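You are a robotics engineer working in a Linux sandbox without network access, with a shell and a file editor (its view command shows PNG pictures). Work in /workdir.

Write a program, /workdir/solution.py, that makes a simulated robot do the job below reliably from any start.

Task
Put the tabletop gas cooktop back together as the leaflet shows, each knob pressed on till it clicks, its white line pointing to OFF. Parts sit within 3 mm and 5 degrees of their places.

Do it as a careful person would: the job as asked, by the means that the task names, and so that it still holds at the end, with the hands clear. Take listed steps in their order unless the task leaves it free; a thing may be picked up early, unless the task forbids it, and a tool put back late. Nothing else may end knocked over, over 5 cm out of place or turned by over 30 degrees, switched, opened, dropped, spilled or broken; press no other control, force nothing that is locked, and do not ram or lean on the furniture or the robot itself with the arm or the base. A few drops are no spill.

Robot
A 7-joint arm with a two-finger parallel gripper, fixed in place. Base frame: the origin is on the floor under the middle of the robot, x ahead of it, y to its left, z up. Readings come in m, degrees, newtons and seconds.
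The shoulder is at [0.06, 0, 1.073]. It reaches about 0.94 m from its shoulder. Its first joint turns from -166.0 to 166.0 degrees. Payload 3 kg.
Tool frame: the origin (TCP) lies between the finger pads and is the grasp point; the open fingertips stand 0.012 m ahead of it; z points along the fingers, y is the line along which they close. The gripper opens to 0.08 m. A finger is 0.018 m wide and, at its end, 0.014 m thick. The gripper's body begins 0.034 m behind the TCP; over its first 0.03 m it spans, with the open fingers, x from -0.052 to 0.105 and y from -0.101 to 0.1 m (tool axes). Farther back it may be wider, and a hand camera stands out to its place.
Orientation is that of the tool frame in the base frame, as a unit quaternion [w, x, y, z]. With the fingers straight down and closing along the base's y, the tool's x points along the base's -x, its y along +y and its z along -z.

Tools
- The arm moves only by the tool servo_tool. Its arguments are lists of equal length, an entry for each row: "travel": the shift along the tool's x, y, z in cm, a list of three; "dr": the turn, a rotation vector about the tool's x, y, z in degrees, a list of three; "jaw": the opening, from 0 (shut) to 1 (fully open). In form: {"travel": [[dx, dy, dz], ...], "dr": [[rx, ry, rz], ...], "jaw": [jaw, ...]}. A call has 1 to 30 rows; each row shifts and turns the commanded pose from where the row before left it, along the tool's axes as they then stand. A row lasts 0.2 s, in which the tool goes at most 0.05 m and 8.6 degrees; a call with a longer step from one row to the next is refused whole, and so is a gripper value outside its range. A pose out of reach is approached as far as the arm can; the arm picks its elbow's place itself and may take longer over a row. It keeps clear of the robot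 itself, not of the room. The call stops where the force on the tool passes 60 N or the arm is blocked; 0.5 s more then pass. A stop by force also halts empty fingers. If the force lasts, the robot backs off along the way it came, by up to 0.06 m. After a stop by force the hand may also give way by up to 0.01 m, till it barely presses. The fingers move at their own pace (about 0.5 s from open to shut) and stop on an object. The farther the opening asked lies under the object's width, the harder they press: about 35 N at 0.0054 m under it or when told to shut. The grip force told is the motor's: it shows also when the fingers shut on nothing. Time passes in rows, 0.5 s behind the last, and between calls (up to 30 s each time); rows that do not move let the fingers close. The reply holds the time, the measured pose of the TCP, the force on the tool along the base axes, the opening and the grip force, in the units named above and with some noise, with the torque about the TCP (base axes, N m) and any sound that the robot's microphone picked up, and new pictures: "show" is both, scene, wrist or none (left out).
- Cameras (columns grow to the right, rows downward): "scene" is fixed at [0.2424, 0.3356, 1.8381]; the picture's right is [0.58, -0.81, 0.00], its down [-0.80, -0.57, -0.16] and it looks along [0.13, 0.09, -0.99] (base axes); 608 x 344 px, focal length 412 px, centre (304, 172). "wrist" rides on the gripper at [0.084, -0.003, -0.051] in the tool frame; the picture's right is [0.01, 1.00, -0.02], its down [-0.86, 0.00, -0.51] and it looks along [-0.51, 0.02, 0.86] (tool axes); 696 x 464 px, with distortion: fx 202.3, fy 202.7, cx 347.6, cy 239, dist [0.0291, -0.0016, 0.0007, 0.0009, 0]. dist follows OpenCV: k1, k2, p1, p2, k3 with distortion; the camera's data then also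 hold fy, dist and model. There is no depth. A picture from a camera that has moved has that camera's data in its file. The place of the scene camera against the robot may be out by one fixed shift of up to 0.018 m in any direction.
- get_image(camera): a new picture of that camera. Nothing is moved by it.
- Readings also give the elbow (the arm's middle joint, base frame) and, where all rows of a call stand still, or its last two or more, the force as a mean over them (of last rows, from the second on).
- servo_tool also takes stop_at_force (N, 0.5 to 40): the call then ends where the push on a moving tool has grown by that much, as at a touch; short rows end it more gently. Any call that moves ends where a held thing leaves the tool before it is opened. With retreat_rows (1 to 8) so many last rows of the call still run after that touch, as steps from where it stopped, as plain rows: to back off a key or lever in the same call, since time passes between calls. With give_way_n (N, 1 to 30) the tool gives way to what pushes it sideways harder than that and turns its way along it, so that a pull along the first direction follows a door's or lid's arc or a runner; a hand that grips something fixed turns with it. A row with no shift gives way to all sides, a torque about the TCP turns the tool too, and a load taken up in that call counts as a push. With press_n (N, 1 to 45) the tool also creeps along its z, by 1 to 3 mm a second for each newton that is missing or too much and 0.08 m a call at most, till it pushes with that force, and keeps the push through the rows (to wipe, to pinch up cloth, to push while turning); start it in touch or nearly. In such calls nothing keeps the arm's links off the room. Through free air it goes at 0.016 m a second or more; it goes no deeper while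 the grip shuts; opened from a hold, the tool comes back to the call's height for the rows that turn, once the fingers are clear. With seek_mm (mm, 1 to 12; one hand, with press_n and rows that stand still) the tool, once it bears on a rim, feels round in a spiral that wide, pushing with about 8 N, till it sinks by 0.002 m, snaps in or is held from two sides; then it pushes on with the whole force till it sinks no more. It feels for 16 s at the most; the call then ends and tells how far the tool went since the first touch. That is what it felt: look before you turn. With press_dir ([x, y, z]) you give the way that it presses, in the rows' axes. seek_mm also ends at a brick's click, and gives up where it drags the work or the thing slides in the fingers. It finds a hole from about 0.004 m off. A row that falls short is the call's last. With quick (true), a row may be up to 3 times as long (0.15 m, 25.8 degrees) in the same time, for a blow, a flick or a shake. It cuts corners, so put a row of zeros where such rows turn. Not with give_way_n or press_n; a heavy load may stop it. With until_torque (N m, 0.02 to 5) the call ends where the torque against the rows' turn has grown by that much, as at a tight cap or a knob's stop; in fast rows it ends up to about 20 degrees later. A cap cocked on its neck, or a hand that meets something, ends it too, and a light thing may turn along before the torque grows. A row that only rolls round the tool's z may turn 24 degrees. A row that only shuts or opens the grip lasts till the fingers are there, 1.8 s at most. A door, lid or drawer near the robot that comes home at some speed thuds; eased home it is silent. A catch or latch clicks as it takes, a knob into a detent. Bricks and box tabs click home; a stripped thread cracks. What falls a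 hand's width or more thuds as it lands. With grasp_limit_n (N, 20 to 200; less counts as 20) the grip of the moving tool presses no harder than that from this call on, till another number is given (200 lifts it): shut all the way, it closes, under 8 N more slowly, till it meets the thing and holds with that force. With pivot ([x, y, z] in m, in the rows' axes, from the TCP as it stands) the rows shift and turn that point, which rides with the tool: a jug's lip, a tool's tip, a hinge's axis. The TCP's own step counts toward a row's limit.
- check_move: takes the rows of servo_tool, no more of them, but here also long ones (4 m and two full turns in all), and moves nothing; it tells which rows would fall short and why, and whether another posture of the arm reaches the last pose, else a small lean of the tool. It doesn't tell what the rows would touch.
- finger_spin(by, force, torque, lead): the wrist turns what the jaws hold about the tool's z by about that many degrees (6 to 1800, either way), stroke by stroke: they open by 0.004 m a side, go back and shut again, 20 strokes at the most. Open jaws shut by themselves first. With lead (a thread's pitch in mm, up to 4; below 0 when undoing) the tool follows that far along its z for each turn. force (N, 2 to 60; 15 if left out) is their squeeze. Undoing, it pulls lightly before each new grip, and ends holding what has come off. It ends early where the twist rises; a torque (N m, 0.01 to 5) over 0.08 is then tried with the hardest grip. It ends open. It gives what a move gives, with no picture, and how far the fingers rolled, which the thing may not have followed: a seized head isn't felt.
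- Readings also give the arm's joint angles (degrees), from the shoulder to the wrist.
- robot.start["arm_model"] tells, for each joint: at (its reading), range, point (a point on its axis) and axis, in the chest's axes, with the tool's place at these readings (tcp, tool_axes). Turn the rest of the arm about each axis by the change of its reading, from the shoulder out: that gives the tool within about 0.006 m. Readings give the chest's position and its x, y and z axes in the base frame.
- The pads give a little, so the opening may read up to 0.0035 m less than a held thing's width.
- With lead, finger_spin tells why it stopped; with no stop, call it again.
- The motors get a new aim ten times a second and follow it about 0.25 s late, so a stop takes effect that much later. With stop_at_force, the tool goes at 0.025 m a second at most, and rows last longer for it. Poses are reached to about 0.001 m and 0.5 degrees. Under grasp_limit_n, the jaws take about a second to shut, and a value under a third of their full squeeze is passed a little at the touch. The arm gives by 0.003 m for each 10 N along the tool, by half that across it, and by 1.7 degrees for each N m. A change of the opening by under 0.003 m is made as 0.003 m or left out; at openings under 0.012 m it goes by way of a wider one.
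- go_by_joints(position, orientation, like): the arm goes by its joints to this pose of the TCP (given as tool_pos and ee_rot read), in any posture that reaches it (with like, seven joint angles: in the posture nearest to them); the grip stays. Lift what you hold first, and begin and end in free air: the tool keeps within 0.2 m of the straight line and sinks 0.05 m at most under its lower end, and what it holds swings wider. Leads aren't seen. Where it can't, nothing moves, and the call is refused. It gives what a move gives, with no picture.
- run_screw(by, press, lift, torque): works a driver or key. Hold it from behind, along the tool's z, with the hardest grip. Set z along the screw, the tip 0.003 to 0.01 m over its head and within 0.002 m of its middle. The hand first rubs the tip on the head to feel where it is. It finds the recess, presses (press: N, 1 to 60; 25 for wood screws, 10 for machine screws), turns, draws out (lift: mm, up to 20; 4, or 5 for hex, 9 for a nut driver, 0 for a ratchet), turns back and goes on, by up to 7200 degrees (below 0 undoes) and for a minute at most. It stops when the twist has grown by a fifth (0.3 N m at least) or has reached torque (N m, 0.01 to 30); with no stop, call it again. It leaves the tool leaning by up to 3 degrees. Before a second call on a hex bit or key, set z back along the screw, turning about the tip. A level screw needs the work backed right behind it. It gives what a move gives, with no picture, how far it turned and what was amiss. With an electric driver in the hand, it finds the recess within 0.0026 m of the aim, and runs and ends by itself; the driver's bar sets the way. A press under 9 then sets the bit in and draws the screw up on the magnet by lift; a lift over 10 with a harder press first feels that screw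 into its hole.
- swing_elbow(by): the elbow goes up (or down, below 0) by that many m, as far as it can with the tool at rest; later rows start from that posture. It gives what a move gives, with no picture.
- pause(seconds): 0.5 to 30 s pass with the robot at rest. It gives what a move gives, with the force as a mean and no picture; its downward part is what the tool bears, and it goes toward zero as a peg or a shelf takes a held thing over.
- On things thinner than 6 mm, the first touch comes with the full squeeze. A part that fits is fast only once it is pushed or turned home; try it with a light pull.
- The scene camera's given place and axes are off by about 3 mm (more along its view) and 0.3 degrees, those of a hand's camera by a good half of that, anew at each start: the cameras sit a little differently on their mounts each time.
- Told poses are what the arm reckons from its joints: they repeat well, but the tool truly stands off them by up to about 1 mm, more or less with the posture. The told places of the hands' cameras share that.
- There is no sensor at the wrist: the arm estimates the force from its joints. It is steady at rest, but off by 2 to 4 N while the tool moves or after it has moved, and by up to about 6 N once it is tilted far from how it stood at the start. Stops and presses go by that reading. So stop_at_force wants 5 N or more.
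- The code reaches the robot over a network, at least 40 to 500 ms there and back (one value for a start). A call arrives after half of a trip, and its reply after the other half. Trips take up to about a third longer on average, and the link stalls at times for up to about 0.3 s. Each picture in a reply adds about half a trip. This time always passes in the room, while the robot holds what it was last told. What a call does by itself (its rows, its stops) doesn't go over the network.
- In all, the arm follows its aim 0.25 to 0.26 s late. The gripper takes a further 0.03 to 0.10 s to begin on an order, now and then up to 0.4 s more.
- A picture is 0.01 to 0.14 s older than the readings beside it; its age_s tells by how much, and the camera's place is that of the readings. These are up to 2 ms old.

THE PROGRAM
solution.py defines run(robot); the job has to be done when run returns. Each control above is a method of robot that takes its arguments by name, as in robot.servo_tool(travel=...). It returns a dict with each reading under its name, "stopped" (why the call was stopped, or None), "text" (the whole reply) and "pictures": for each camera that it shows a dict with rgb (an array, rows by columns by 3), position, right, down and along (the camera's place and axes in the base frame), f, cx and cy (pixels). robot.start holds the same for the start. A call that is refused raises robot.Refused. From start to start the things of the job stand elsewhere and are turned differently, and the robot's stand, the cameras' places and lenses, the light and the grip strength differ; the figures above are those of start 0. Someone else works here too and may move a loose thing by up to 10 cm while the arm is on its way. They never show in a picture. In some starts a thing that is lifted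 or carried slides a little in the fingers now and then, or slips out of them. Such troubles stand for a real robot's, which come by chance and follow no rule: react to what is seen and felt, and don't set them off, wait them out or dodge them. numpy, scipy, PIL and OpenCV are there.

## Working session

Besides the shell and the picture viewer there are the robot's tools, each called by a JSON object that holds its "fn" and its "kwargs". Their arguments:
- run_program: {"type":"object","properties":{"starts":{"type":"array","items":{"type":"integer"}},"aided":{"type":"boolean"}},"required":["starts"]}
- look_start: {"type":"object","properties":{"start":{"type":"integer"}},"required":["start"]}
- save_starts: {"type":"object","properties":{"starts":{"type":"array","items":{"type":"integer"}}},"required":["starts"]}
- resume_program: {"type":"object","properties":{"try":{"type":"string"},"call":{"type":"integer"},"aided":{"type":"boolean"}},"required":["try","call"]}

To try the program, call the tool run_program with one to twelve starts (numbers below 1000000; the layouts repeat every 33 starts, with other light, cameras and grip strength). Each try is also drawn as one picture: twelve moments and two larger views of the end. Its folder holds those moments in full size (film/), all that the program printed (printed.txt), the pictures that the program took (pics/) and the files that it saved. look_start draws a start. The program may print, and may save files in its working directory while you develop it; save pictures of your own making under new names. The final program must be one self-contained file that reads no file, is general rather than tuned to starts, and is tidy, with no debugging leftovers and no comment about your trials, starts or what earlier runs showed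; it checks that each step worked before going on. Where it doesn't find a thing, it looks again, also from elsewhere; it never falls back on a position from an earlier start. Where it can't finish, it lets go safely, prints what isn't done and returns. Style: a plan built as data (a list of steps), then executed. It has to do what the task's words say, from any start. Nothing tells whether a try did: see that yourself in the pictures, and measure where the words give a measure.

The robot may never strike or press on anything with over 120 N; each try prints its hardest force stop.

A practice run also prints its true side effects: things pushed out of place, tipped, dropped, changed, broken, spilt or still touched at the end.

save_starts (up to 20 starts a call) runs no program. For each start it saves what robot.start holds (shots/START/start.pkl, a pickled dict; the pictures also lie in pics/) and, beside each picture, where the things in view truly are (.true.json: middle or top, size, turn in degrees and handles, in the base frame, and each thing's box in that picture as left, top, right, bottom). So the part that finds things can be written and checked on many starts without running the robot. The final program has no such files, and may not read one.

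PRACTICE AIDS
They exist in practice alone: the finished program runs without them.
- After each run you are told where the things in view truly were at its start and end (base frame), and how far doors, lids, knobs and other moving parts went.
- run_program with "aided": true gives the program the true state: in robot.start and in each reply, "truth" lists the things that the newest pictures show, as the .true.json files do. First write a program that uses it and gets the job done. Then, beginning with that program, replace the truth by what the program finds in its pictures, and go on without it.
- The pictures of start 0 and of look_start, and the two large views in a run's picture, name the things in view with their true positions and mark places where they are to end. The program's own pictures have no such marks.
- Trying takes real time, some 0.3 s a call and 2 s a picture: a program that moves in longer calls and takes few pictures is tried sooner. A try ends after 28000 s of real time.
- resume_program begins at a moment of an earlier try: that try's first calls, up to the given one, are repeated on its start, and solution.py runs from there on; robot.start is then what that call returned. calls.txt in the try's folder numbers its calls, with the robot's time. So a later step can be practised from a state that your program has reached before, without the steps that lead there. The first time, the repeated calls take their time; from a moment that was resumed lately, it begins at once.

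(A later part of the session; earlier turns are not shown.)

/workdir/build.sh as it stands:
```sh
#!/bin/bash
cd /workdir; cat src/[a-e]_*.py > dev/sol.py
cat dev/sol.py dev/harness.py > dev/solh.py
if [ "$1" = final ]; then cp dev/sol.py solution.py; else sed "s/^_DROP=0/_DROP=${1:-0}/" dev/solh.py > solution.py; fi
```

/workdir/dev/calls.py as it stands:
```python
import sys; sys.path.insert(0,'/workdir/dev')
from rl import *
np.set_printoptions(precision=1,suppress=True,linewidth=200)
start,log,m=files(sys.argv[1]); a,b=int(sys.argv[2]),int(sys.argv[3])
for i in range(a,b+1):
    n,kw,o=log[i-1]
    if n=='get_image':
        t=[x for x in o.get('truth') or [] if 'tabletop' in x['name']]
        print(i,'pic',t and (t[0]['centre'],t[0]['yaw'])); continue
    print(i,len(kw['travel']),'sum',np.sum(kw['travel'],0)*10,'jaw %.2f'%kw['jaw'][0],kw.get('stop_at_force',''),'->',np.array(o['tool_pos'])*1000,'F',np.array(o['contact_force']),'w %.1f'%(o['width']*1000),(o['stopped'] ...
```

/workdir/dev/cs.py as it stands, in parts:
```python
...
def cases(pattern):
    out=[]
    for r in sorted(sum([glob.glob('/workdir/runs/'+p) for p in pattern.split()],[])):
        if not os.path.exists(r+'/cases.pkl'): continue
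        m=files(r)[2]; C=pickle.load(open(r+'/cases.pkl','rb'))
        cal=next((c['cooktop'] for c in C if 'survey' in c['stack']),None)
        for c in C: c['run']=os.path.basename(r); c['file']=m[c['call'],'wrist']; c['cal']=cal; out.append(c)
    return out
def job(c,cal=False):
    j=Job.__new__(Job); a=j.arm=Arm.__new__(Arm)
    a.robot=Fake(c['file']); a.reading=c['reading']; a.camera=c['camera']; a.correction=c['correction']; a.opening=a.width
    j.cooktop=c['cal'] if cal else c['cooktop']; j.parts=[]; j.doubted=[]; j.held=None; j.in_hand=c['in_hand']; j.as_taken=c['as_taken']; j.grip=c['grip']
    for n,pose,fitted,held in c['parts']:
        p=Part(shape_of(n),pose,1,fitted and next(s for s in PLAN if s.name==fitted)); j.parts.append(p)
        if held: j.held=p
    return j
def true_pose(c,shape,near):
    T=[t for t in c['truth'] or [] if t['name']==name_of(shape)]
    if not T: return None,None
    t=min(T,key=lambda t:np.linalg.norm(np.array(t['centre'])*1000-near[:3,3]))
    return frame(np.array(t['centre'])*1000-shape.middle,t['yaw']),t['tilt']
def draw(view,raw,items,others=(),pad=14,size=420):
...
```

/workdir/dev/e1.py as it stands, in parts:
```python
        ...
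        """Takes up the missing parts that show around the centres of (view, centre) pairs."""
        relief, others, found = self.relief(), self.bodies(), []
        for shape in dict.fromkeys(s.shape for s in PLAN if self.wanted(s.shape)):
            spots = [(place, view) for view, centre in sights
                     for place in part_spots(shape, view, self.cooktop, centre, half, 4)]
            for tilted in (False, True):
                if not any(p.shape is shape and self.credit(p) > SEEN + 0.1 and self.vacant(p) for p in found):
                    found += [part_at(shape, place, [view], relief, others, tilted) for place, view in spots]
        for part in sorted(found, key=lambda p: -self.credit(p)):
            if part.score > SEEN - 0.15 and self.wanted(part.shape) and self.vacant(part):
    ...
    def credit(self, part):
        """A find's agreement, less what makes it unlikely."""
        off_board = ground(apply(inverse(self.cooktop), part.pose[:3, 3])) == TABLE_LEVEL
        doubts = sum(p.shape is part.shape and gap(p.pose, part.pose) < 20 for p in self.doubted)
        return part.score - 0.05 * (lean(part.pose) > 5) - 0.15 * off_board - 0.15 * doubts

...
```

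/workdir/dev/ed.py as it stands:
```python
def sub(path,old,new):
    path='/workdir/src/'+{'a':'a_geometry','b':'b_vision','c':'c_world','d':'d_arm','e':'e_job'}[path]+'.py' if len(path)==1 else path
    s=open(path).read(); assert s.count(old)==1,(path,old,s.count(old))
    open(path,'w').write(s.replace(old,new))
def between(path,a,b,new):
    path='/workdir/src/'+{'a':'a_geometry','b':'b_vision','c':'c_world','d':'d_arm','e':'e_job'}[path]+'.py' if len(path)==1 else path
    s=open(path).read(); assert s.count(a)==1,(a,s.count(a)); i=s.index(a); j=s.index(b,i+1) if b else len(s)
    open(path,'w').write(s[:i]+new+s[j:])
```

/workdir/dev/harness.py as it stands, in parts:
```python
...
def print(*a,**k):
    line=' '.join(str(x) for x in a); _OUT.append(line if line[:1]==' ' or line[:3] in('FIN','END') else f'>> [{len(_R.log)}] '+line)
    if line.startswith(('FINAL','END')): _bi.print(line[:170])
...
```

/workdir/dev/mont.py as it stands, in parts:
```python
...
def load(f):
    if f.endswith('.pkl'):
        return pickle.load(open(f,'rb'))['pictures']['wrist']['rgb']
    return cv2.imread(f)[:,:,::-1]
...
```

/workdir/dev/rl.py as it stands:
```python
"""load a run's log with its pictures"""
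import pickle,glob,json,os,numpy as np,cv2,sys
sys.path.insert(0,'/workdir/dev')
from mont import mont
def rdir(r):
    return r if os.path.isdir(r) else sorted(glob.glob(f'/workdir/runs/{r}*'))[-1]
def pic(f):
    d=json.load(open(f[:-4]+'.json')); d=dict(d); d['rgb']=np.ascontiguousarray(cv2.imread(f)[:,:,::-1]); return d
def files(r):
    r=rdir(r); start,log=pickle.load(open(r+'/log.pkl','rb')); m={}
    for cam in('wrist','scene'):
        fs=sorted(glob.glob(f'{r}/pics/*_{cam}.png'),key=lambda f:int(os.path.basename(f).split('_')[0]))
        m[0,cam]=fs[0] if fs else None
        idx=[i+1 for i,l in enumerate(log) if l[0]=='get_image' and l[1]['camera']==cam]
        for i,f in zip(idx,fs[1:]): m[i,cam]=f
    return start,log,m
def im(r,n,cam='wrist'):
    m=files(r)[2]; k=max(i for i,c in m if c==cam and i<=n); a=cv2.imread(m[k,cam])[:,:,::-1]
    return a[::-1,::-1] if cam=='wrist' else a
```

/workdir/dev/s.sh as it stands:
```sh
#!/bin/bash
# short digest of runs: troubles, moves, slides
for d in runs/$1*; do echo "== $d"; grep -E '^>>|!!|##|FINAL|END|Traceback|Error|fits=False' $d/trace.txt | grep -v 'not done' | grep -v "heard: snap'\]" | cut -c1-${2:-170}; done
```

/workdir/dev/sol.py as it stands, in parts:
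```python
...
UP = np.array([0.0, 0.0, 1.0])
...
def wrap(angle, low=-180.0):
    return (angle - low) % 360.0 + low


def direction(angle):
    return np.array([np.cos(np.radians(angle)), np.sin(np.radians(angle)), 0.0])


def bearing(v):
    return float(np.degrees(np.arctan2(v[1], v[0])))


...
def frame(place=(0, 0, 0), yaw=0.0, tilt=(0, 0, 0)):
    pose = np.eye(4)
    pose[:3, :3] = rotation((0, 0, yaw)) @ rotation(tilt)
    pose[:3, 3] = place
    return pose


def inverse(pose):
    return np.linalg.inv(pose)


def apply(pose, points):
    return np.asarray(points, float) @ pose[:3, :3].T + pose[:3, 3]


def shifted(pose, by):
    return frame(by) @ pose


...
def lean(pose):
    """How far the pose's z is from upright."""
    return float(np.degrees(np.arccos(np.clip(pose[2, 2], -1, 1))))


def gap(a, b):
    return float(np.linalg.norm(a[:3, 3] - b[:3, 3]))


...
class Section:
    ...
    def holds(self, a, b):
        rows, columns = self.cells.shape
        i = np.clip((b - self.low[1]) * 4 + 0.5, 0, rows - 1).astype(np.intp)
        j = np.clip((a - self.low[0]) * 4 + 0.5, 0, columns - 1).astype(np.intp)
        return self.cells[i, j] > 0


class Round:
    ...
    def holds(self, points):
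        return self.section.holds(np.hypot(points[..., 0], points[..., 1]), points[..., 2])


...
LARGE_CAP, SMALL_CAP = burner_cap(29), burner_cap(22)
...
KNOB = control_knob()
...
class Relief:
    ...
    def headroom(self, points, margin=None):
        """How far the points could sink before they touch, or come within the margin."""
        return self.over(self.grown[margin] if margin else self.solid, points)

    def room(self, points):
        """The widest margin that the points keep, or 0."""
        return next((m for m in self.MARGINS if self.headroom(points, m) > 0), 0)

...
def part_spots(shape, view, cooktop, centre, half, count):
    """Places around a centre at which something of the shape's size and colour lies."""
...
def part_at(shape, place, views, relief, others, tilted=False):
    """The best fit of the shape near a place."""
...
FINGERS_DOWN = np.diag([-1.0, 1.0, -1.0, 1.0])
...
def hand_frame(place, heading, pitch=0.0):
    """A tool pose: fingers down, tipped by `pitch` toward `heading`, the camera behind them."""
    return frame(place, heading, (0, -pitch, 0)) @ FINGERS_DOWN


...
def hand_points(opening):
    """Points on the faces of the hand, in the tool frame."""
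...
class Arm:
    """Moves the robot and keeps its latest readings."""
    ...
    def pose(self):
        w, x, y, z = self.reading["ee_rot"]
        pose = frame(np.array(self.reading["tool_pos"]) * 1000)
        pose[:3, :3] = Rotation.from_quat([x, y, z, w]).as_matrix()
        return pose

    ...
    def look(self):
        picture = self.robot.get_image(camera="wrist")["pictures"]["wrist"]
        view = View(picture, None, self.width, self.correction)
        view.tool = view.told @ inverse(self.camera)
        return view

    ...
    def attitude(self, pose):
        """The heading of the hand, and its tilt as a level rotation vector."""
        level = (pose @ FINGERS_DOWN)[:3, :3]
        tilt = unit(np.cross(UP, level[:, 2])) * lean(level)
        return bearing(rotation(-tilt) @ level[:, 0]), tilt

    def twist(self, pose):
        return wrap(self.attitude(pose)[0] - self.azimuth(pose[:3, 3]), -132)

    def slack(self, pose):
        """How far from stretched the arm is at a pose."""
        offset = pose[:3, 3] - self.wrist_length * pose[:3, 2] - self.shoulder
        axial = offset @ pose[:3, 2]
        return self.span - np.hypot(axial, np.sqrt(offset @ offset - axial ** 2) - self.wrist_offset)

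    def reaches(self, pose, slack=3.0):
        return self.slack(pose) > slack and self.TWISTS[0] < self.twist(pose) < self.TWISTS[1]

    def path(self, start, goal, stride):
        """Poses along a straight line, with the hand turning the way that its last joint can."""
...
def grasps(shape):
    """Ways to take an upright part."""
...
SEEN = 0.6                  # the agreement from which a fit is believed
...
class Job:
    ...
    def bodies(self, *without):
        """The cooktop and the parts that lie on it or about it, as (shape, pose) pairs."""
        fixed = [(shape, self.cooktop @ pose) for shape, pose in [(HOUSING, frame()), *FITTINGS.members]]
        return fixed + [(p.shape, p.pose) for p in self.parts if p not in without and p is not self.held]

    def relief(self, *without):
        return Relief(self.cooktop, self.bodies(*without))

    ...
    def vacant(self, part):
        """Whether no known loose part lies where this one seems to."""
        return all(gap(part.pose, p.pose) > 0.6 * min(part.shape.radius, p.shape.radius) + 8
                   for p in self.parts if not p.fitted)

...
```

```bash
cd /workdir && cat > dev/t3.py <<'E'
from cs import *
import time
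C=[c for c in cases('019_start33') if c['call']>=163][:9]
ims=[]
for c in C:
    j=job(c); j.parts=[p for p in j.parts if p.shape is not LARGE_CAP]; v=j.arm.look(); tp,_=true_pose(c,LARGE_CAP,frame()); tc=apply(tp,LARGE_CAP.middle)
    rel,oth=j.relief(),j.bodies(); t=time.time()
    res=[]
    for b in j.parts:
        if b.shape.kind=='bowl':
            for a in range(0,360,30):
                p=part_at(LARGE_CAP,apply(b.pose,direction(a)*0.65*b.shape.radius),[v],rel,oth,True); res.append((round(p.score,2),round(np.linalg.norm(apply(p.pose,LARGE_CAP.middle)-tc)),round(lean(p.pose)),p))
    res.sort(key=lambda r:-r[0]); print(c['call'],round(gap(v.camera,tp)),[r[:3] for r in res[:6]],round(time.time()-t,1))
    if len(ims)<8: ims+=[draw(v,pic(c['file'])['rgb'],[(LARGE_CAP,r[3].pose,(255,0,0))],oth,size=350) for r in ([r for r in res if r[1]<6]+res)[:1]+[r for r in res if r[1]>10][:1]]
cv2.imwrite('/tmp/a.png',np.vstack([np.hstack(ims[0::2]),np.hstack(ims[1::2])])[:,:,::-1])
E
python dev/t3.py
```

```text
163 174 [(0.76, 1, 22), (0.63, 178, 30), (0.58, 164, 15), (0.55, 83, 40), (0.54, 172, 30), (0.53, 198, 35)] 2.5
165 273 [(0.81, 13, 27), (0.57, 60, 30), (0.51, 80, 36), (0.51, 51, 31), (0.44, 71, 31), (0.42, 77, 40)] 1.9
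167 300 [(0.88, 3, 16), (0.78, 61, 34), (0.72, 50, 34), (0.68, 71, 31), (0.67, 74, 29), (0.65, 71, 27)] 2.8
169 570 [(0.72, 212, 21), (0.71, 223, 16), (0.69, 239, 36), (0.63, 209, 18), (0.63, 191, 27), (0.61, 176, 35)] 1.5
171 269 [(0.78, 12, 21), (0.6, 210, 37), (0.58, 205, 34), (0.57, 178, 38), (0.54, 51, 20), (0.53, 57, 22)] 2.9
173 275 [(0.91, 8, 19), (0.59, 188, 33), (0.59, 55, 27), (0.58, 56, 29), (0.57, 167, 34), (0.55, 194, 34)] 2.7
175 235 [(0.83, 8, 21), (0.61, 172, 40), (0.6, 172, 40), (0.58, 53, 26), (0.54, 208, 35), (0.52, 185, 36)] 2.7
177 252 [(0.81, 8, 21), (0.57, 176, 34), (0.57, 176, 34), (0.55, 55, 28), (0.55, 75, 26), (0.53, 75, 25)] 2.7
179 179 [(0.63, 9, 29), (0.56, 84, 35), (0.54, 77, 33), (0.5, 70, 34), (0.5, 73, 33), (0.47, 69, 32)] 2.7
```

View /tmp/a.png

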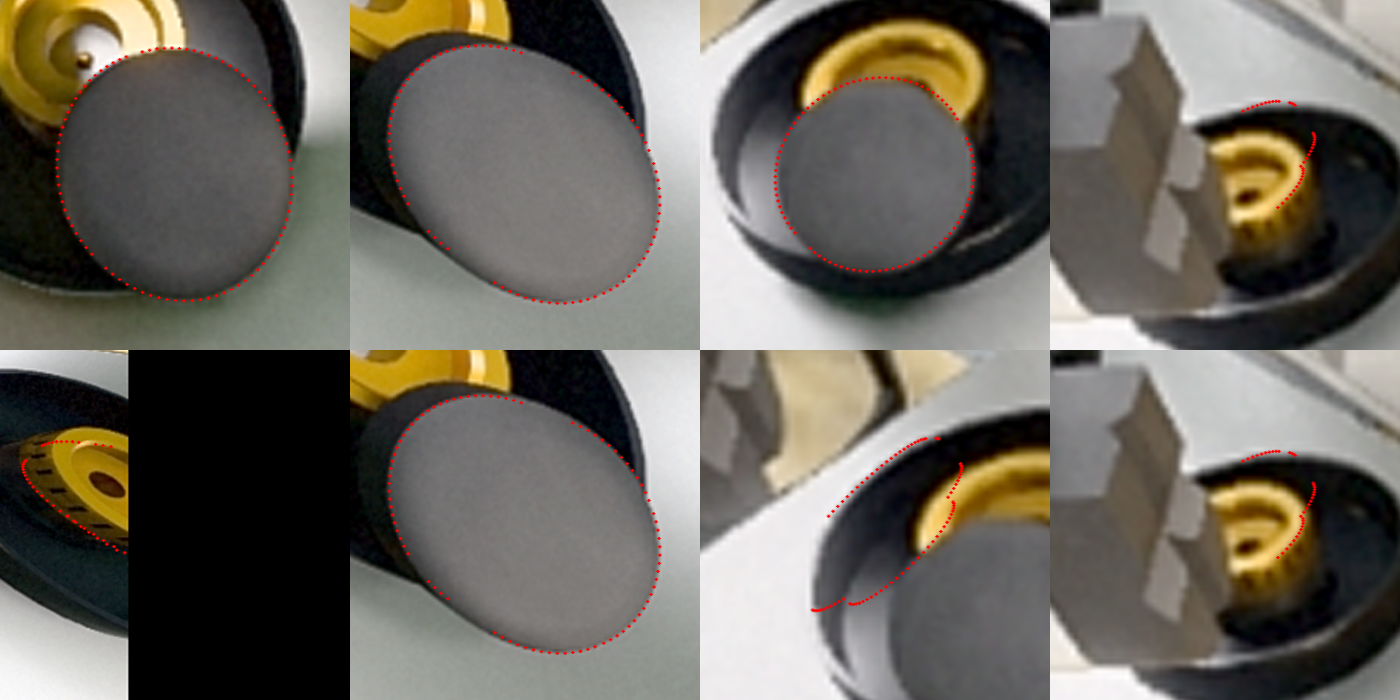

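```bash
cd /workdir && cat > dev/e2.py <<'E'
from ed import *
sub('e','''            spots = [(place, view) for view, centre in sights
                     for place in part_spots(shape, view, self.cooktop, centre, half, 4)]
            for tilted in (False, True):
                if not any(p.shape is shape and self.credit(p) > SEEN + 0.1 and self.vacant(p) for p in found):
                    found += [part_at(shape, place, [view], relief, others, tilted) for place, view in spots]
''','''            plain = [(place, view) for view, centre in sights
                     for place in part_spots(shape, view, self.cooktop, centre, half, 4)]
            for spots, tilted in ((plain, False), (plain, True), (in_bowls, True)):
                if not any(p.shape is shape and self.credit(p) > SEEN + 0.1 and self.vacant(p) for p in found):
                    found += [part_at(shape, place, [view], relief, others, tilted) for place, view in spots]
''')
sub('e','''        relief, others, found = self.relief(), self.bodies(), []
''','''        relief, others, found = self.relief(), self.bodies(), []
        in_bowls = [apply(p.pose, direction(angle) * 0.65 * p.shape.radius)      # black on black
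                    for p in self.parts if p.shape.kind == "bowl" and p.fitted for angle in range(0, 360, 30)]
        in_bowls = [(place, view) for view, centre in sights for place in in_bowls
                    if np.linalg.norm(place - centre) < half[0]]
''')
E
cd dev && python e2.py && cd .. && ./build.sh; ls runs/019_start33; ls runs/019_start33/film | head -30; ls runs/019_start33/pics | tail -5
```

```text
calls.txt
cases.pkl
film
film.png
log.pkl
pics
printed.txt
solution.py
trace.txt
00_0s.png
01_24s.png
02_51s.png
03_74s.png
04_95s.png
05_120s.png
06_143s.png
07_178s.png
08_209s.png
09_262s.png
10_315s.png
11_397s.png
292_wrist.png
294_wrist.json
294_wrist.png
297_wrist.json
297_wrist.png
```

{"fn": "run_program", "kwargs": {"starts": [12,13,14,15,16,17]}}

```text
start 12: the program ran to its end; ended at 379 s after 285 calls; force stops 0; side effects: none; picture: runs/020_start12/film.png
truly, at the start (base frame, m): large drip bowl middle [0.105, 0.606, 0.754], turned -32.0 degrees; large burner head middle [0.377, 0.379, 0.755], turned -117.0 degrees; large burner cap middle [0.203, 0.477, 0.753], turned 131.0 degrees; large pan support middle [0.191, 0.761, 0.771], turned -32.0 degrees; small drip bowl middle [0.661, 0.286, 0.754], turned -92.0 degrees; small burner head middle [0.28, 0.47, 0.755], turned -82.0 degrees; small burner cap middle [0.452, 0.346, 0.753], turned 83.0 degrees; small pan support middle [0.742, 0.461, 0.771], turned -149.0 degrees; cooktop knob middle [0.124, 0.851, 0.758], turned -137.0 degrees; cooktop knob middle [0.738, 0.242, 0.758], turned 162.0 degrees; cooktop board middle [0.42, 0.515, 0.741], turned -32.0 degrees
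truly, at the end (base frame, m): large drip bowl middle [0.37, 0.632, 0.804], turned -49.0 degrees; large burner head middle [0.369, 0.632, 0.812], turned -16.0 degrees; large burner cap middle [0.37, 0.633, 0.824], turned 84.0 degrees; large pan support middle [0.37, 0.633, 0.821], turned -33.0 degrees; small drip bowl middle [0.556, 0.514, 0.804], turned -64.0 degrees; small burner head middle [0.554, 0.514, 0.812], turned -84.0 degrees; small burner cap middle [0.555, 0.514, 0.824], turned 69.0 degrees; small pan support middle [0.556, 0.513, 0.821], turned 149.0 degrees; cooktop knob middle [0.357, 0.501, 0.81], turned -33.0 degrees; cooktop knob middle [0.433, 0.453, 0.81], turned -32.0 degrees; tabletop gas cooktop middle [0.444, 0.554, 0.778], turned -32.0 degrees; cooktop board middle [0.42, 0.516, 0.741], turned -32.0 degrees
END cpu 32 calls 285 t 379 fmax 19

start 13: the program ran to its end; ended at 468 s after 281 calls; force stops 0; side effects: none; picture: runs/020_start13/film.png
truly, at the start (base frame, m): large drip bowl middle [0.268, 0.62, 0.765], turned -52.0 degrees; large burner head middle [0.324, 0.498, 0.766], turned -147.0 degrees; large burner cap middle [0.459, 0.284, 0.764], turned 96.0 degrees; large pan support middle [0.402, 0.736, 0.782], turned -52.0 degrees; small drip bowl middle [0.633, 0.098, 0.765], turned -165.0 degrees; small burner head middle [0.544, 0.198, 0.766], turned -40.0 degrees; small burner cap middle [0.405, 0.375, 0.764], turned 131.0 degrees; small pan support middle [0.823, 0.196, 0.782], turned 145.0 degrees; cooktop knob middle [0.266, 0.764, 0.769], turned 171.0 degrees; cooktop knob middle [0.7, 0.019, 0.769], turned 126.0 degrees
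truly, at the end (base frame, m): large drip bowl middle [0.527, 0.553, 0.815], turned -75.0 degrees; large burner head middle [0.526, 0.553, 0.823], turned -65.0 degrees; large burner cap middle [0.526, 0.553, 0.835], turned 118.0 degrees; large pan support middle [0.526, 0.554, 0.832], turned -52.0 degrees; small drip bowl middle [0.661, 0.379, 0.815], turned -143.0 degrees; small burner head middle [0.659, 0.379, 0.823], turned -33.0 degrees; small burner cap middle [0.659, 0.379, 0.835], turned 124.0 degrees; small pan support middle [0.661, 0.379, 0.832], turned 128.0 degrees; cooktop knob middle [0.469, 0.434, 0.821], turned -53.0 degrees; cooktop knob middle [0.524, 0.363, 0.821], turned -52.0 degrees; tabletop gas cooktop middle [0.569, 0.454, 0.789], turned -52.0 degrees; cooktop board middle [0.533, 0.426, 0.752], turned -52.0 degrees
END cpu 27 calls 281 t 468 fmax 27

start 14: the program ran to its end; ended at 459 s after 278 calls; force stops 0; side effects: none; picture: runs/020_start14/film.png
truly, at the start (base frame, m): large drip bowl middle [0.09, 0.61, 0.753], turned -31.0 degrees; large burner head middle [0.38, 0.382, 0.754], turned -64.0 degrees; large burner cap middle [0.197, 0.479, 0.752], turned 68.0 degrees; large pan support middle [0.173, 0.766, 0.77], turned -31.0 degrees; small drip bowl middle [0.638, 0.261, 0.753], turned 105.0 degrees; small burner head middle [0.273, 0.438, 0.754], turned 13.0 degrees; small burner cap middle [0.479, 0.315, 0.752], turned -48.0 degrees; small pan support middle [0.792, 0.375, 0.77], turned 24.0 degrees; cooktop knob middle [-0.006, 0.661, 0.757], turned -176.0 degrees; cooktop knob middle [0.707, 0.195, 0.757], turned -78.0 degrees; tabletop gas cooktop middle [0.431, 0.564, 0.777], turned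 -31.0 degrees; cooktop board middle [0.407, 0.525, 0.74], turned -31.0 degrees
truly, at the end (base frame, m): large drip bowl middle [0.354, 0.641, 0.803], turned -46.0 degrees; large burner head middle [0.355, 0.642, 0.811], turned 39.0 degrees; large burner cap middle [0.355, 0.642, 0.823], turned 36.0 degrees; large pan support middle [0.353, 0.642, 0.82], turned -31.0 degrees; small drip bowl middle [0.543, 0.527, 0.803], turned 135.0 degrees; small burner head middle [0.543, 0.527, 0.811], turned 12.0 degrees; small burner cap middle [0.543, 0.527, 0.823], turned -49.0 degrees; small pan support middle [0.543, 0.527, 0.82], turned -31.0 degrees; cooktop knob middle [0.345, 0.509, 0.809], turned -31.0 degrees; cooktop knob middle [0.422, 0.463, 0.809], turned -31.0 degrees; tabletop gas cooktop middle [0.431, 0.565, 0.777], turned -31.0 degrees; cooktop board middle [0.408, 0.525, 0.74], turned -31.0 degrees
END cpu 26 calls 278 t 459 fmax 43

start 15: the program ran to its end; ended at 561 s after 324 calls; force stops 0; side effects: none; picture: runs/020_start15/film.png
truly, at the start (base frame, m): large drip bowl middle [0.185, 0.609, 0.759], turned -46.0 degrees; large burner head middle [0.261, 0.475, 0.76], turned 99.0 degrees; large burner cap middle [0.417, 0.308, 0.758], turned -51.0 degrees; large pan support middle [0.306, 0.739, 0.776], turned -46.0 degrees; small drip bowl middle [0.735, 0.035, 0.756], turned -29.0 degrees; small burner head middle [0.496, 0.25, 0.76], turned 163.0 degrees; small burner cap middle [0.355, 0.359, 0.758], turned -90.0 degrees; small pan support middle [0.866, 0.276, 0.775], turned 113.0 degrees; cooktop knob middle [0.088, 0.677, 0.763], turned 17.0 degrees; cooktop knob middle [0.73, 0.364, 0.763], turned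 -170.0 degrees
truly, at the end (base frame, m): large drip bowl middle [0.449, 0.571, 0.809], turned -76.0 degrees; large burner head middle [0.449, 0.572, 0.817], turned -172.0 degrees; large burner cap middle [0.449, 0.571, 0.829], turned -8.0 degrees; large pan support middle [0.449, 0.572, 0.826], turned -46.0 degrees; small drip bowl middle [0.601, 0.413, 0.809], turned -1.0 degrees; small burner head middle [0.601, 0.412, 0.817], turned 162.0 degrees; small burner cap middle [0.601, 0.411, 0.829], turned -92.0 degrees; small pan support middle [0.602, 0.412, 0.826], turned 44.0 degrees; cooktop knob middle [0.405, 0.446, 0.815], turned -47.0 degrees; cooktop knob middle [0.73, 0.364, 0.763], turned -170.0 degrees; tabletop gas cooktop middle [0.502, 0.477, 0.783], turned -46.0 degrees; cooktop board middle [0.469, 0.446, 0.746], turned -46.0 degrees
END cpu 172 calls 324 t 560 fmax 48

start 16: the program ran to its end; ended at 434 s after 292 calls; force stops 0; side effects: none; picture: runs/020_start16/film.png
truly, at the start (base frame, m): large drip bowl middle [0.092, 0.65, 0.749], turned -43.0 degrees; large burner head middle [0.326, 0.385, 0.75], turned -27.0 degrees; large burner cap middle [0.153, 0.485, 0.748], turned -74.0 degrees; large pan support middle [0.205, 0.787, 0.766], turned -43.0 degrees; small drip bowl middle [0.616, 0.121, 0.749], turned 48.0 degrees; small burner head middle [0.404, 0.315, 0.75], turned 180.0 degrees; small burner cap middle [0.233, 0.454, 0.748], turned 166.0 degrees; small pan support middle [0.735, 0.363, 0.766], turned -50.0 degrees; cooktop knob middle [0.01, 0.731, 0.753], turned 179.0 degrees; cooktop knob middle [0.664, 0.269, 0.753], turned 26.0 degrees
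truly, at the end (base frame, m): large drip bowl middle [0.359, 0.629, 0.799], turned -58.0 degrees; large burner head middle [0.358, 0.629, 0.807], turned 65.0 degrees; large burner cap middle [0.358, 0.629, 0.819], turned 4.0 degrees; large pan support middle [0.359, 0.629, 0.816], turned -43.0 degrees; small drip bowl middle [0.52, 0.478, 0.799], turned 79.0 degrees; small burner head middle [0.52, 0.478, 0.807], turned -178.0 degrees; small burner cap middle [0.519, 0.478, 0.819], turned 180.0 degrees; small pan support middle [0.521, 0.478, 0.816], turned -133.0 degrees; cooktop knob middle [0.321, 0.501, 0.806], turned -43.0 degrees; cooktop knob middle [0.387, 0.439, 0.806], turned -43.0 degrees; tabletop gas cooktop middle [0.417, 0.537, 0.773], turned -43.0 degrees; cooktop board middle [0.386, 0.504, 0.736], turned -43.0 degrees
END cpu 36 calls 292 t 434 fmax 54

start 17: the program ran to its end; ended at 337 s after 270 calls; force stops 0; side effects: none; picture: runs/020_start17/film.png
truly, at the start (base frame, m): large drip bowl middle [0.611, 0.246, 0.747], turned -101.0 degrees; large burner head middle [0.542, 0.1, 0.748], turned 143.0 degrees; large burner cap middle [0.49, -0.127, 0.746], turned 64.0 degrees; large pan support middle [0.786, 0.222, 0.764], turned -101.0 degrees; small drip bowl middle [0.446, -0.384, 0.747], turned -40.0 degrees; small burner head middle [0.541, 0.029, 0.748], turned 71.0 degrees; small burner cap middle [0.502, -0.192, 0.746], turned 115.0 degrees; small pan support middle [0.699, -0.47, 0.764], turned -11.0 degrees; cooktop knob middle [0.669, 0.362, 0.751], turned 14.0 degrees; cooktop knob middle [0.627, -0.337, 0.751], turned 151.0 degrees; cooktop board middle [0.641, -0.081, 0.734], turned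 -101.0 degrees; tabletop gas cooktop middle [0.686, -0.089, 0.771], turned -101.0 degrees
truly, at the end (base frame, m): large drip bowl middle [0.732, 0.008, 0.797], turned -127.0 degrees; large burner head middle [0.732, 0.009, 0.805], turned 102.0 degrees; large burner cap middle [0.732, 0.008, 0.817], turned 83.0 degrees; large pan support middle [0.732, 0.009, 0.814], turned -101.0 degrees; small drip bowl middle [0.69, -0.208, 0.797], turned -21.0 degrees; small burner head middle [0.689, -0.207, 0.805], turned 75.0 degrees; small burner cap middle [0.689, -0.208, 0.817], turned 119.0 degrees; small pan support middle [0.69, -0.209, 0.814], turned -11.0 degrees; cooktop knob middle [0.587, -0.116, 0.804], turned -101.0 degrees; cooktop knob middle [0.605, -0.028, 0.804], turned -101.0 degrees; tabletop gas cooktop middle [0.686, -0.089, 0.771], turned -101.0 degrees; cooktop board middle [0.641, -0.081, 0.734], turned -101.0 degrees
END cpu 27 calls 270 t 337 fmax 25
```

```bash
cd /workdir && dev/s.sh 020 150 | uniq | head -60; grep -E "knob" runs/020_start15/trace.txt | cut -c1-130 | head -30; grep -h press_home runs/020*/trace.txt | cut -c1-200
```

```text
== runs/020_start12
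  [143 t=191 cpu=0.1] check_hold w=42.6 score 0.60 d=[-3.4 -0.6  3. ] r=[-0.1  0.4 -0. ]  at [ 118.2 -162.9  -28.3] yaw 33 lean 0.6 !!SLIDE
  [146 t=194 cpu=0.0] check_hold w=42.8 score 0.85 d=[ 2.7 -0.1 -2.9] r=[-0.  -0.5  0. ]  at [115.   27.4  53.1] yaw 15 lean 0.3 !!SLIDE
  [205 t=265 cpu=0.1] choose_grasp w=13 cost 3.8 fits=False at [ 0.   1.5 27.4] twist 47 tilt 30 slack 4
  [265 t=347 cpu=0.0] check_hold w=12.0 score 0.99 d=[0.2 0.  3.1] r=[ 0.2  0.  -0. ]  at [ 45.4 -87.3  34.2] yaw -0 lean 0.0 !!SLIDE
      [270] ## servo_tool {'press_n': 10, 'seek_mm': 3} ['the tool went since the first touch: [-0.0001, -0.0009, 0.0004]', 'stopped in row 3: it sank
END cpu 32 calls 285 t 379 fmax 19
== runs/020_start13
>> [71] large burner head: it has been moved
      [265] ## servo_tool {'press_n': 10, 'seek_mm': 3} ['the tool went since the first touch: [-0.0003, -0.0002, -0.0087]', 'stopped in row 3: it san
END cpu 27 calls 281 t 468 fmax 27
== runs/020_start14
  [175 t=290 cpu=0.1] check_hold w=6.8 score 0.96 d=[2.4 0.1 2.5] r=[-0.   2.7 -0.1]  at [-103.3   27.8   37.8] yaw 90 lean 2.7 !!SLIDE
      [228] ## servo_tool {'press_n': 10, 'seek_mm': 3} ['the tool went since the first touch: [-0.0001, -0.0003, -0.0088]', 'stopped in row 3: it san
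END cpu 26 calls 278 t 459 fmax 43
== runs/020_start15
  [33 t=64 cpu=0.0] check_hold w=2.2 score 0.88 d=[-1.2  1.9 -0.2] r=[-0.3 -0.  -0. ]  at [-317.2 -135.4  -25.4] yaw 46 lean 0.0 !!SLIDE
>> [99] small burner head: it isn't where it was seen
>> [229] left knob: the hand can't get at it
>> [230] left knob: the hand can't get at it
>> [236] left knob: it has been moved
>> [273] right knob: the hand can't get at it
>> [281] right knob: the hand can't get at it
>> [282] right knob: the hand can't get at it
>> [283] right knob: the hand can't get at it
>> [292] right knob: it isn't where it was seen
>> [302] right knob: the hand can't get at it
>> [304] right knob: the hand can't get at it
>> [305] right knob: the hand can't get at it
>> [313] right knob: the hand can't get at it
>> [314] right knob: the hand can't get at it
>> [315] right knob: the hand can't get at it
>> [323] right knob: the hand can't get at it
END cpu 172 calls 324 t 560 fmax 48
== runs/020_start16
      [2] ## servo_tool {} ["stopped in row 1: the arm was blocked (arm near the robot's body); the commanded pose is now the measured one"] [1.1, 0.6
>> [2] finding the cooktop: the arm was stopped: stopped in row 1: the arm was blocked (arm near the robot's body); the commanded pose is now the meas
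      [4] ## servo_tool {} ["stopped in row 1: the arm was blocked (arm near the robot's body); the commanded pose is now the measured one"] [1.9, 0.7
>> [4] finding the cooktop: the arm was stopped: stopped in row 1: the arm was blocked (arm near the robot's body); the commanded pose is now the meas
>> [31] large drip bowl: it has been moved
      [239] ## servo_tool {'press_n': 10, 'seek_mm': 3} ['the tool went since the first touch: [0.0, -0.0013, -0.0106]', 'stopped in row 3: it sank an
END cpu 36 calls 292 t 434 fmax 54
== runs/020_start17
END cpu 27 calls 270 t 337 fmax 25
      cooktop knob 0.94 at [-430.3 -157.6  -49.9] yaw 63 lean 0.1 
      cooktop knob 0.95 at [-431.1 -157.3  -49.8] yaw 62 lean 0.3 
      cooktop knob 0.90 at [239.8  91.4 -50.1] yaw -122 lean 0.2 
  [229 t=324 cpu=0.1] measure cooktop knob True 0.97 at [239.5  90.7 -50. ] yaw -124 lean 0.2 
>> [229] left knob: the hand can't get at it
  [230 t=324 cpu=0.1] measure cooktop knob True 0.98 at [239.3  90.8 -50.1] yaw -124 lean 0.1 
>> [230] left knob: the hand can't get at it
  [233 t=331 cpu=0.1] measure cooktop knob True 0.95 at [-430.5 -157.5  -49.8] yaw 63 lean 0.1 
  [236 t=335 cpu=1.2] measure cooktop knob False 0.95 at [-430.5 -157.5  -49.8] yaw 63 lean 0.1 
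>> [236] left knob: it has been moved
  [239 t=339 cpu=1.1] measure cooktop knob False 0.95 at [-430.5 -157.5  -49.8] yaw 63 lean 0.1 
  [241 t=342 cpu=0.1] measure cooktop knob True 0.95 at [-388.1 -129.5  -50. ] yaw 57 lean 0.2 
  [244 t=345 cpu=0.1] measure cooktop knob True 0.95 at [-388.1 -129.5  -50.3] yaw 57 lean 0.3 
  [271 t=378 cpu=0.0] sits left knob True 0.80 off [-0.4  0.1  0. ] 
  [273 t=380 cpu=0.1] measure cooktop knob True 0.98 at [239.2  90.8 -50.1] yaw -124 lean 0.2 
>> [273] right knob: the hand can't get at it
      cooktop knob 0.97 at [239.3  90.6 -49.8] yaw -123 lean 0.1 
  [281 t=398 cpu=0.1] measure cooktop knob True 0.96 at [239.6  90.9 -50. ] yaw -124 lean 0.2 
>> [281] right knob: the hand can't get at it
  [282 t=398 cpu=0.1] measure cooktop knob True 0.96 at [239.7  90.7 -50.2] yaw -124 lean 0.3 
>> [282] right knob: the hand can't get at it
  [283 t=398 cpu=0.1] measure cooktop knob True 0.96 at [239.7  90.8 -50.1] yaw -124 lean 0.3 
>> [283] right knob: the hand can't get at it
      cooktop knob 0.74 at [ 93.7 111.3   0.2] yaw -134 lean 0.0 
  [292 t=419 cpu=1.2] measure cooktop knob False 0.74 at [ 93.7 111.3   0.2] yaw -134 lean 0.0 
>> [292] right knob: it isn't where it was seen
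      cooktop knob 0.89 at [240.3  90.9 -49.7] yaw -123 lean 0.1 
  [302 t=472 cpu=0.1] measure cooktop knob True 0.98 at [239.3  90.9 -49.8] yaw -124 lean 0.2 
>> [302] right knob: the hand can't get at it
  [304 t=474 cpu=0.1] measure cooktop knob True 0.96 at [239.6  91.  -50. ] yaw -124 lean 0.2 
  [245 t=317 cpu=0.0] press_home 58.2:-1 62.2:-2 46.0:-1 43.8:-1 28.7:1 28.5:7 28.3:14 27.3:17* 27.3:3
  [274 t=362 cpu=0.0] press_home 58.0:-2 62.9:-2 48.9:-1 46.7:-1 40.6:-1 32.1:-0 31.8:5 31.6:12 30.6:14* 30.6:0
  [241 t=400 cpu=0.0] press_home 64.6:-0 46.6:0 43.8:0 29.6:3 29.5:9 29.5:15 29.1:22 27.4:24 25.0:26* 25.1:1
  [270 t=447 cpu=0.0] press_home 61.7:-2 45.4:-1 43.2:-0 36.7:0 27.8:0 27.6:6 27.5:14 27.4:20 23.8:17* 23.8:0
  [236 t=392 cpu=0.0] press_home 42.2:0 36.7:1 27.5:0 27.4:6 27.3:13 27.2:19 27.2:26 27.1:33 27.0:39 26.1:39* 26.1:2
  [268 t=445 cpu=0.0] press_home 44.9:-1 42.9:-0 28.1:2 28.1:9 28.0:15 28.0:21 27.9:28 27.9:34 27.8:40 27.0:39* 27.0:-1
  [266 t=372 cpu=0.0] press_home 41.7:-2 27.9:-1 27.8:6 27.7:12 27.7:19 27.6:25 27.6:32 27.5:38 27.4:41 27.3:45 26.4:46* 26.5:0
  [248 t=371 cpu=0.0] press_home 41.7:-0 38.3:0 27.7:1 27.4:8 27.4:14 27.3:21 27.3:29 27.2:35 27.2:42 27.1:44 26.2:48* 26.3:1
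  [282 t=421 cpu=0.0] press_home 40.4:-0 27.4:4 27.3:11 27.3:18 27.2:25 27.2:31 27.1:38 27.1:42 27.1:45 27.0:47 26.1:50* 26.1:2
  [230 t=287 cpu=0.0] press_home 94.1:2 61.2:0 44.6:2 42.2:2 30.9:1 28.1:2 27.3:7 27.2:14 26.1:20* 26.1:2
  [260 t=327 cpu=0.0] press_home 71.7:0 71.7:1 62.3:0 44.6:2 42.2:2 28.5:3 28.4:8 28.3:14 27.6:19* 27.6:1
```

```bash
cd /workdir && cat > dev/t4.py <<'E'
from cs import *
c=[c for c in cases('020_start15') if c['call']==273][0]
st=files('020_start15')[0]
j=job(c); a=j.arm
class R: start=dict(st,pictures={'wrist':pic(files('020_start15')[2][0,'wrist'])})
b=Arm(R); a.shoulder,a.span,a.wrist_length,a.wrist_offset=b.shoulder,b.span,b.wrist_length,b.wrist_offset
print(a.shoulder,a.span,a.wrist_length,a.wrist_offset, apply(inverse(j.cooktop),a.shoulder))
part=[p for p in j.parts if not p.fitted][0]; rel=j.relief(part)
for g in grasps(KNOB):
    tool=part.pose@g.tool; pts=hand_points(g.opening); room=rel.room(apply(tool,pts)); hr=rel.headroom(apply(tool,pts))
    if (room or hr>-8) and a.slack(tool)>-25:
        print(g.width,g.tool[:3,3].round(0),'head',round(wrap(a.attitude(tool)[0]-bearing(j.cooktop[:,0]))),'tilt',round(lean(tool@FINGERS_DOWN)),'slack',round(a.slack(tool)),'tw',round(a.twist(tool)),'room',room,round(hr,1),KNOB.holds(apply(g.tool,pts)).any())
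cv2.imwrite('/tmp/a.png',np.hstack([im('020_start15',273),im('020_start15',22)])[:,:,::-1])
E
python dev/t4.py; python dev/calls.py 020_start16 1 8; sed -n 1,16p runs/020_start15/trace.txt | cut -c1-100
```

```text
[  60.1    0.  1072.9] 719.2926003338542 207.01878 87.96750101311571 [  39.2  -645.19  271.97]
1 pic []
2 2 sum [  0.    0.  -60.5] jaw 1.00  -> [ -98.6  425.7 1052.3] F [1.1 0.6 0. ] w 79.9 stopped in row 1: the arm was blocked (a
3 pic []
4 2 sum [  0.    0.  -60.7] jaw 1.00  -> [ -98.6  425.7 1052.4] F [ 1.9  0.7 -0.7] w 79.9 stopped in row 1: the arm was blocked (a
5 pic []
6 2 sum [  0.    0.  -60.6] jaw 1.00  -> [ -98.5  425.8 1113. ] F [ 1.2 -1.1  1.3] w 79.9 
7 10 sum [-371.1 -196.     0. ] jaw 1.00  -> [ 337.2  403.3 1113.2] F [2.7 0.5 1.1] w 79.9 
8 pic []
  [4 t=5 cpu=2.7] find_cooktop [501.6 475.5 797.1] -46.14
  [15 t=29 cpu=0.0] feel_plate 800.9 seen 800.0 
  [15 t=29 cpu=0.4] calibrate [499.3 474.2 800.9] -46.28 cam [ 0.3  0.1 -3. ] [-1.  -0.3  0.3]/10deg
  [22 t=38 cpu=10.4] survey 
      large burner cap 1.00 at [  63.5 -174.7  -48.9] yaw 46 lean 0.1 
      small burner cap 1.00 at [ -16.6 -183.9  -49.4] yaw 46 lean 0.0 
      large pan support 0.99 at [-324.6   42.1  -50.1] yaw 90 lean 0.3 
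      cooktop knob 0.94 at [-430.3 -157.6  -49.9] yaw 63 lean 0.1 
      small pan support 0.93 at [397.  124.2 -50.3] yaw 69 lean 6.7 
      small burner head 0.85 at [235.  -18.5   8.2] yaw 69 lean 66.3 
      large drip bowl 0.77 at [-314.8 -134.7  -50.5] yaw 46 lean 0.1 
      small drip bowl 0.96 at [ 480.4 -132.8  -53.6] yaw 46 lean 5.1 
      large burner head 0.73 at [-165.  -171.9  -50. ] yaw 46 lean 0.1 
  [25 t=55 cpu=0.1] measure large drip bowl True 0.88 at [-315.  -133.9  -50.4] yaw 46 lean 0.2 
  [25 t=55 cpu=0.2] choose_grasp w=3 cost 0.0 fits=True at [-62.4   0.   17.5] twist 6 tilt 0 slack 
  [28 t=58 cpu=0.1] measure large drip bowl True 0.85 at [-314.8 -134.2  -50. ] yaw 46 lean 0.4 
```

View /tmp/a.png

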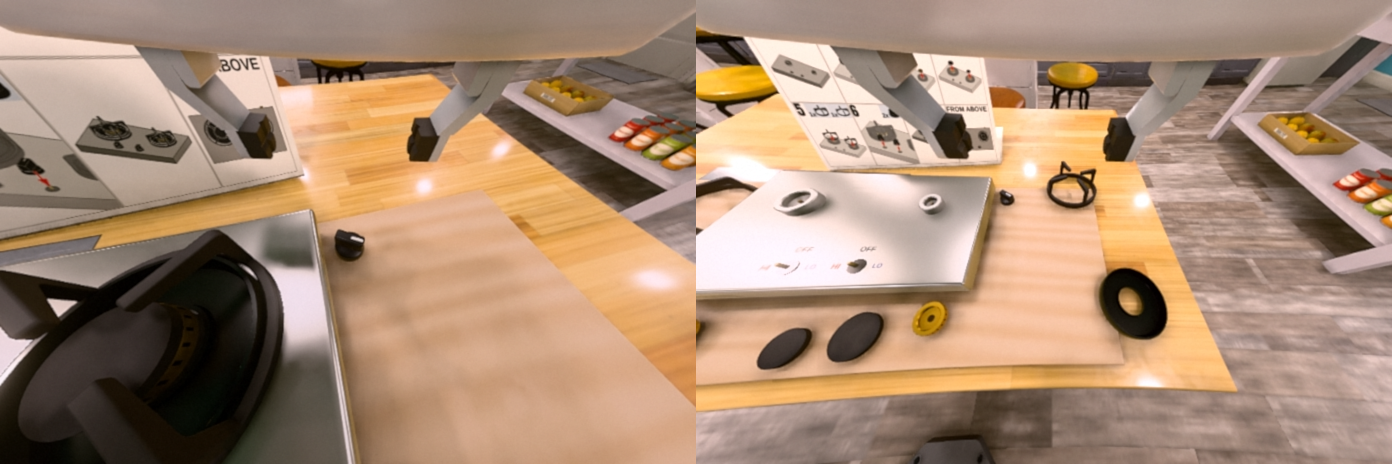

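```bash
cd /workdir && cat > dev/t5.py <<'E'
from cs import *
seen={}
for r in sorted(glob.glob('/workdir/runs/0*')):
    if not os.path.exists(r+'/log.pkl'): continue
    k=int(r.split('start')[1])%33
    try: start,log=pickle.load(open(r+'/log.pkl','rb'))
    except Exception: continue
    T={}
    for n,kw,o in log:
        for t in o.get('truth') or []: T.setdefault(t['name'],t)
    if 'tabletop gas cooktop' in T and (k not in seen or len(T)>len(seen[k])): seen[k]=T
for k,T in sorted(seen.items()):
    c=T['tabletop gas cooktop']; ct=frame(np.array(c['centre'])*1000,c['yaw'])@frame((0,-3,17)); I=inverse(ct)
    s=f"{k} shoulder {apply(I,(60,0,1073)).round()}"
    for n,t in T.items():
        if not any(w in n for w in('bowl','burner','support','knob','tabletop','board')): s+=f" | {n} {apply(I,np.array(t['centre'])*1000).round()} yaw {t['yaw']-c['yaw']:.0f} size {t['size']}"
    print(s)
print(T['cooktop leaflet'])
for r in sorted(glob.glob('/workdir/runs/020*')):
    c=cases(os.path.basename(r))[8]; print(r[-2:],apply(inverse(c['cooktop']),(60,0,1073)).round(), files(r)[0]['tool_pos'], files(r)[0]['joint angles'])
print(files('020_start16')[1][1][2]['text'])
E
python dev/t5.py
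```

```text
0 shoulder [  98. -649.  275.] | cooktop leaflet [-49. 272.  74.] yaw -4 size [0.42, 0.193, 0.265]
1 shoulder [  97. -728.  272.] | cooktop leaflet [  1. 280.  74.] yaw -7 size [0.42, 0.193, 0.265]
2 shoulder [ -37. -684.  277.] | cooktop leaflet [ 48. 294.  74.] yaw 0 size [0.42, 0.193, 0.265]
3 shoulder [  49. -615.  281.] | cooktop leaflet [-96. 274.  75.] yaw 8 size [0.42, 0.193, 0.265]
4 shoulder [  89. -655.  266.] | cooktop leaflet [ 15. 266.  74.] yaw 1 size [0.42, 0.193, 0.265]
5 shoulder [  48. -667.  278.] | cooktop leaflet [ 52. 293.  75.] yaw 9 size [0.42, 0.193, 0.265]
6 shoulder [  58. -723.  279.] | cooktop leaflet [ 23. 296.  75.] yaw -11 size [0.42, 0.193, 0.265]
7 shoulder [ -59. -595.  273.] | cooktop leaflet [103. 287.  75.] yaw 0 size [0.42, 0.193, 0.265]
8 shoulder [  51. -756.  265.] | cooktop leaflet [ -2. 283.  74.] yaw 8 size [0.42, 0.193, 0.265]
9 shoulder [  53. -583.  274.] | cooktop leaflet [-12. 297.  75.] yaw -3 size [0.42, 0.193, 0.265]
10 shoulder [  79. -762.  269.] | cooktop leaflet [ 29. 300.  75.] yaw 1 size [0.42, 0.193, 0.265]
11 shoulder [  72. -632.  270.] | cooktop leaflet [ 30. 290.  75.] yaw -8 size [0.42, 0.193, 0.265]
{'name': 'cooktop leaflet', 'centre': [0.958, 0.217, 0.878], 'size': [0.42, 0.193, 0.265], 'yaw': -87.0, 'tilt': 0, 'foot_top_z': [0.745, 1.01]}
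12 [ -27. -670.  277.] [0.4054, 0.154, 1.0079] [23.3, -25.1, 0.7, 154.4, 0.4, 50.7, 23.7]
13 [  51. -677.  266.] [0.3756, 0.0566, 1.1064] [16.0, -43.7, -5.0, 152.3, -3.6, 71.3, 13.7]
14 [ -25. -670.  279.] [0.363, 0.3207, 1.0701] [44.9, -18.1, 1.6, 138.3, 0.6, 59.9, 46.2]
15 [  39. -645.  272.] [0.5415, 0.0335, 1.0591] [3.9, -10.2, 0.1, 132.1, 0.0, 58.1, 3.9]
16 [ 106. -632.  282.] [-0.0985, 0.4257, 1.0525] [81.6, -16.6, 27.6, 137.6, 9.0, 57.6, 103.4]
17 [  32. -627.  284.] [0.4237, -0.0289, 1.0154] [-3.1, -28.5, -1.4, 155.9, -0.8, 52.7, -3.8]
t: 2.5
tool_pos: [-0.0986, 0.4257, 1.0523]
ee_rot: [0.0, 0.0, 1.0, 0.0]
contact_force: [1.1, 0.6, 0.0]
ft_torque: [-0.17, 0.14, 0.01]
width: 0.0799
finger_force: 0.1
joint angles: [81.6, -16.6, 27.7, 137.6, 9.0, 57.6, 103.4]
elbow: [0.019, -0.015, 1.397]
joints allow a turn about the tool's z of: [0.0, -320.0]
chest position: [0.0001, 0.0, 1.073]
chest axes: [[1.0, 0.0, 0.0], [0.0, 1.0, 0.0], [0.0, 0.0, 1.0]]
stops so far: 1
stopped in row 1: the arm was blocked (arm near the robot's body); the commanded pose is now the measured one
```

```bash
cd /workdir && cat >> dev/cs.py <<'E'
def full_job(c):
    j=job(c); a=j.arm
    a.shoulder,a.span,a.wrist_length,a.wrist_offset=np.array([60.1,0,1072.9]),719.29,207.02,87.97
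    return j
E
cat > dev/t6.py <<'E'
from cs import *
c=[c for c in cases('020_start15') if c['call']==273][0]
j=full_job(c); a=j.arm
part=[p for p in j.parts if not p.fitted][0]
lf=S.leaflet
for name,without,leaf in (('all',[],lf),('all, no leaflet',[],lambda p:-58+0*p[...,0]),('bare',j.parts,lf)):
    S.leaflet=leaf; rel=j.relief(part,*without); res=[]
    for kind,heads,tipss,op in (('bar',[b+d for b in(90,270) for d in range(-40,41,10)],(12.5,18),40),('ends',(0,180),(12,18),45),('skirt',range(0,360,10),(2,),47)):
        pts=hand_points(op)
        for h,t,p,r in itertools.product(heads,tipss,range(-50,51,10),range(-30,31,5)):
            tool=hand_frame((0,0,0),h,p)@frame(tilt=(r,0,0))
            low=apply(tool,[(x,y*(6.5 if kind=='bar' else op/2+14),12) for x in(-9,9) for y in(-1,1)])[:,2].min()
            tool=part.pose@shifted(tool,UP*(t-low))
            if a.reaches(tool):
                room=rel.room(apply(tool,pts))
                if room: res.append((room,kind,h,t,p,r,round(a.slack(tool))))
    print(name,len(res),sorted(res,key=lambda r:(-r[0],abs(r[5]),abs(r[4])))[:14])
E
python dev/t6.py
```

```text
all 0 []
all, no leaflet 0 []
bare 1454 [(5, 'ends', 0, 18, 0, -5, 136), (5, 'ends', 0, 18, 0, 5, 115), (5, 'ends', 180, 18, 0, -5, 115), (5, 'ends', 180, 18, 0, 5, 136), (5, 'ends', 0, 18, -10, -5, 107), (5, 'ends', 0, 18, -10, 5, 86), (5, 'ends', 0, 18, 10, -5, 162), (5, 'ends', 0, 18, 10, 5, 142), (5, 'ends', 180, 18, -10, -5, 142), (5, 'ends', 180, 18, -10, 5, 162), (5, 'ends', 180, 18, 10, -5, 86), (5, 'ends', 180, 18, 10, 5, 107), (5, 'ends', 0, 18, -20, 5, 54), (5, 'ends', 0, 18, 20, 5, 164)]
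```

```bash
cd /workdir && sed -i 's/^lf=S.leaflet/lf=S.leaflet; print([(name_of(p.shape),apply(inverse(j.cooktop),p.pose[:3,3]).round(),bool(p.fitted)) for p in j.parts])/' dev/t6.py && python dev/t6.py | head -1; grep -n "right knob\|left knob" runs/020_start15/trace.txt | head -5
```

```text
[('large drip bowl', array([-105.,   30.,    0.]), True), ('large burner head', array([-105.,   30.,    7.]), True), ('small drip bowl', array([115.,  31.,  -0.]), False), ('large burner cap', array([-104.,   30.,   21.]), True), ('small burner cap', array([116.,  29.,  21.]), True), ('large pan support', array([-105.,   30.,    0.]), True), ('cooktop knob', array([239.,  91., -50.]), False), ('small pan support', array([116.,  31.,   0.]), True), ('small burner head', array([115.,  30.,   7.]), True), ('cooktop knob', array([-45., -88.,   2.]), True)]
120:>> [229] left knob: the hand can't get at it
122:>> [230] left knob: the hand can't get at it
126:>> [236] left knob: it has been moved
139:  [271 t=378 cpu=0.0] sits left knob True 0.80 off [-0.4  0.1  0. ] 
141:>> [273] right knob: the hand can't get at it
```

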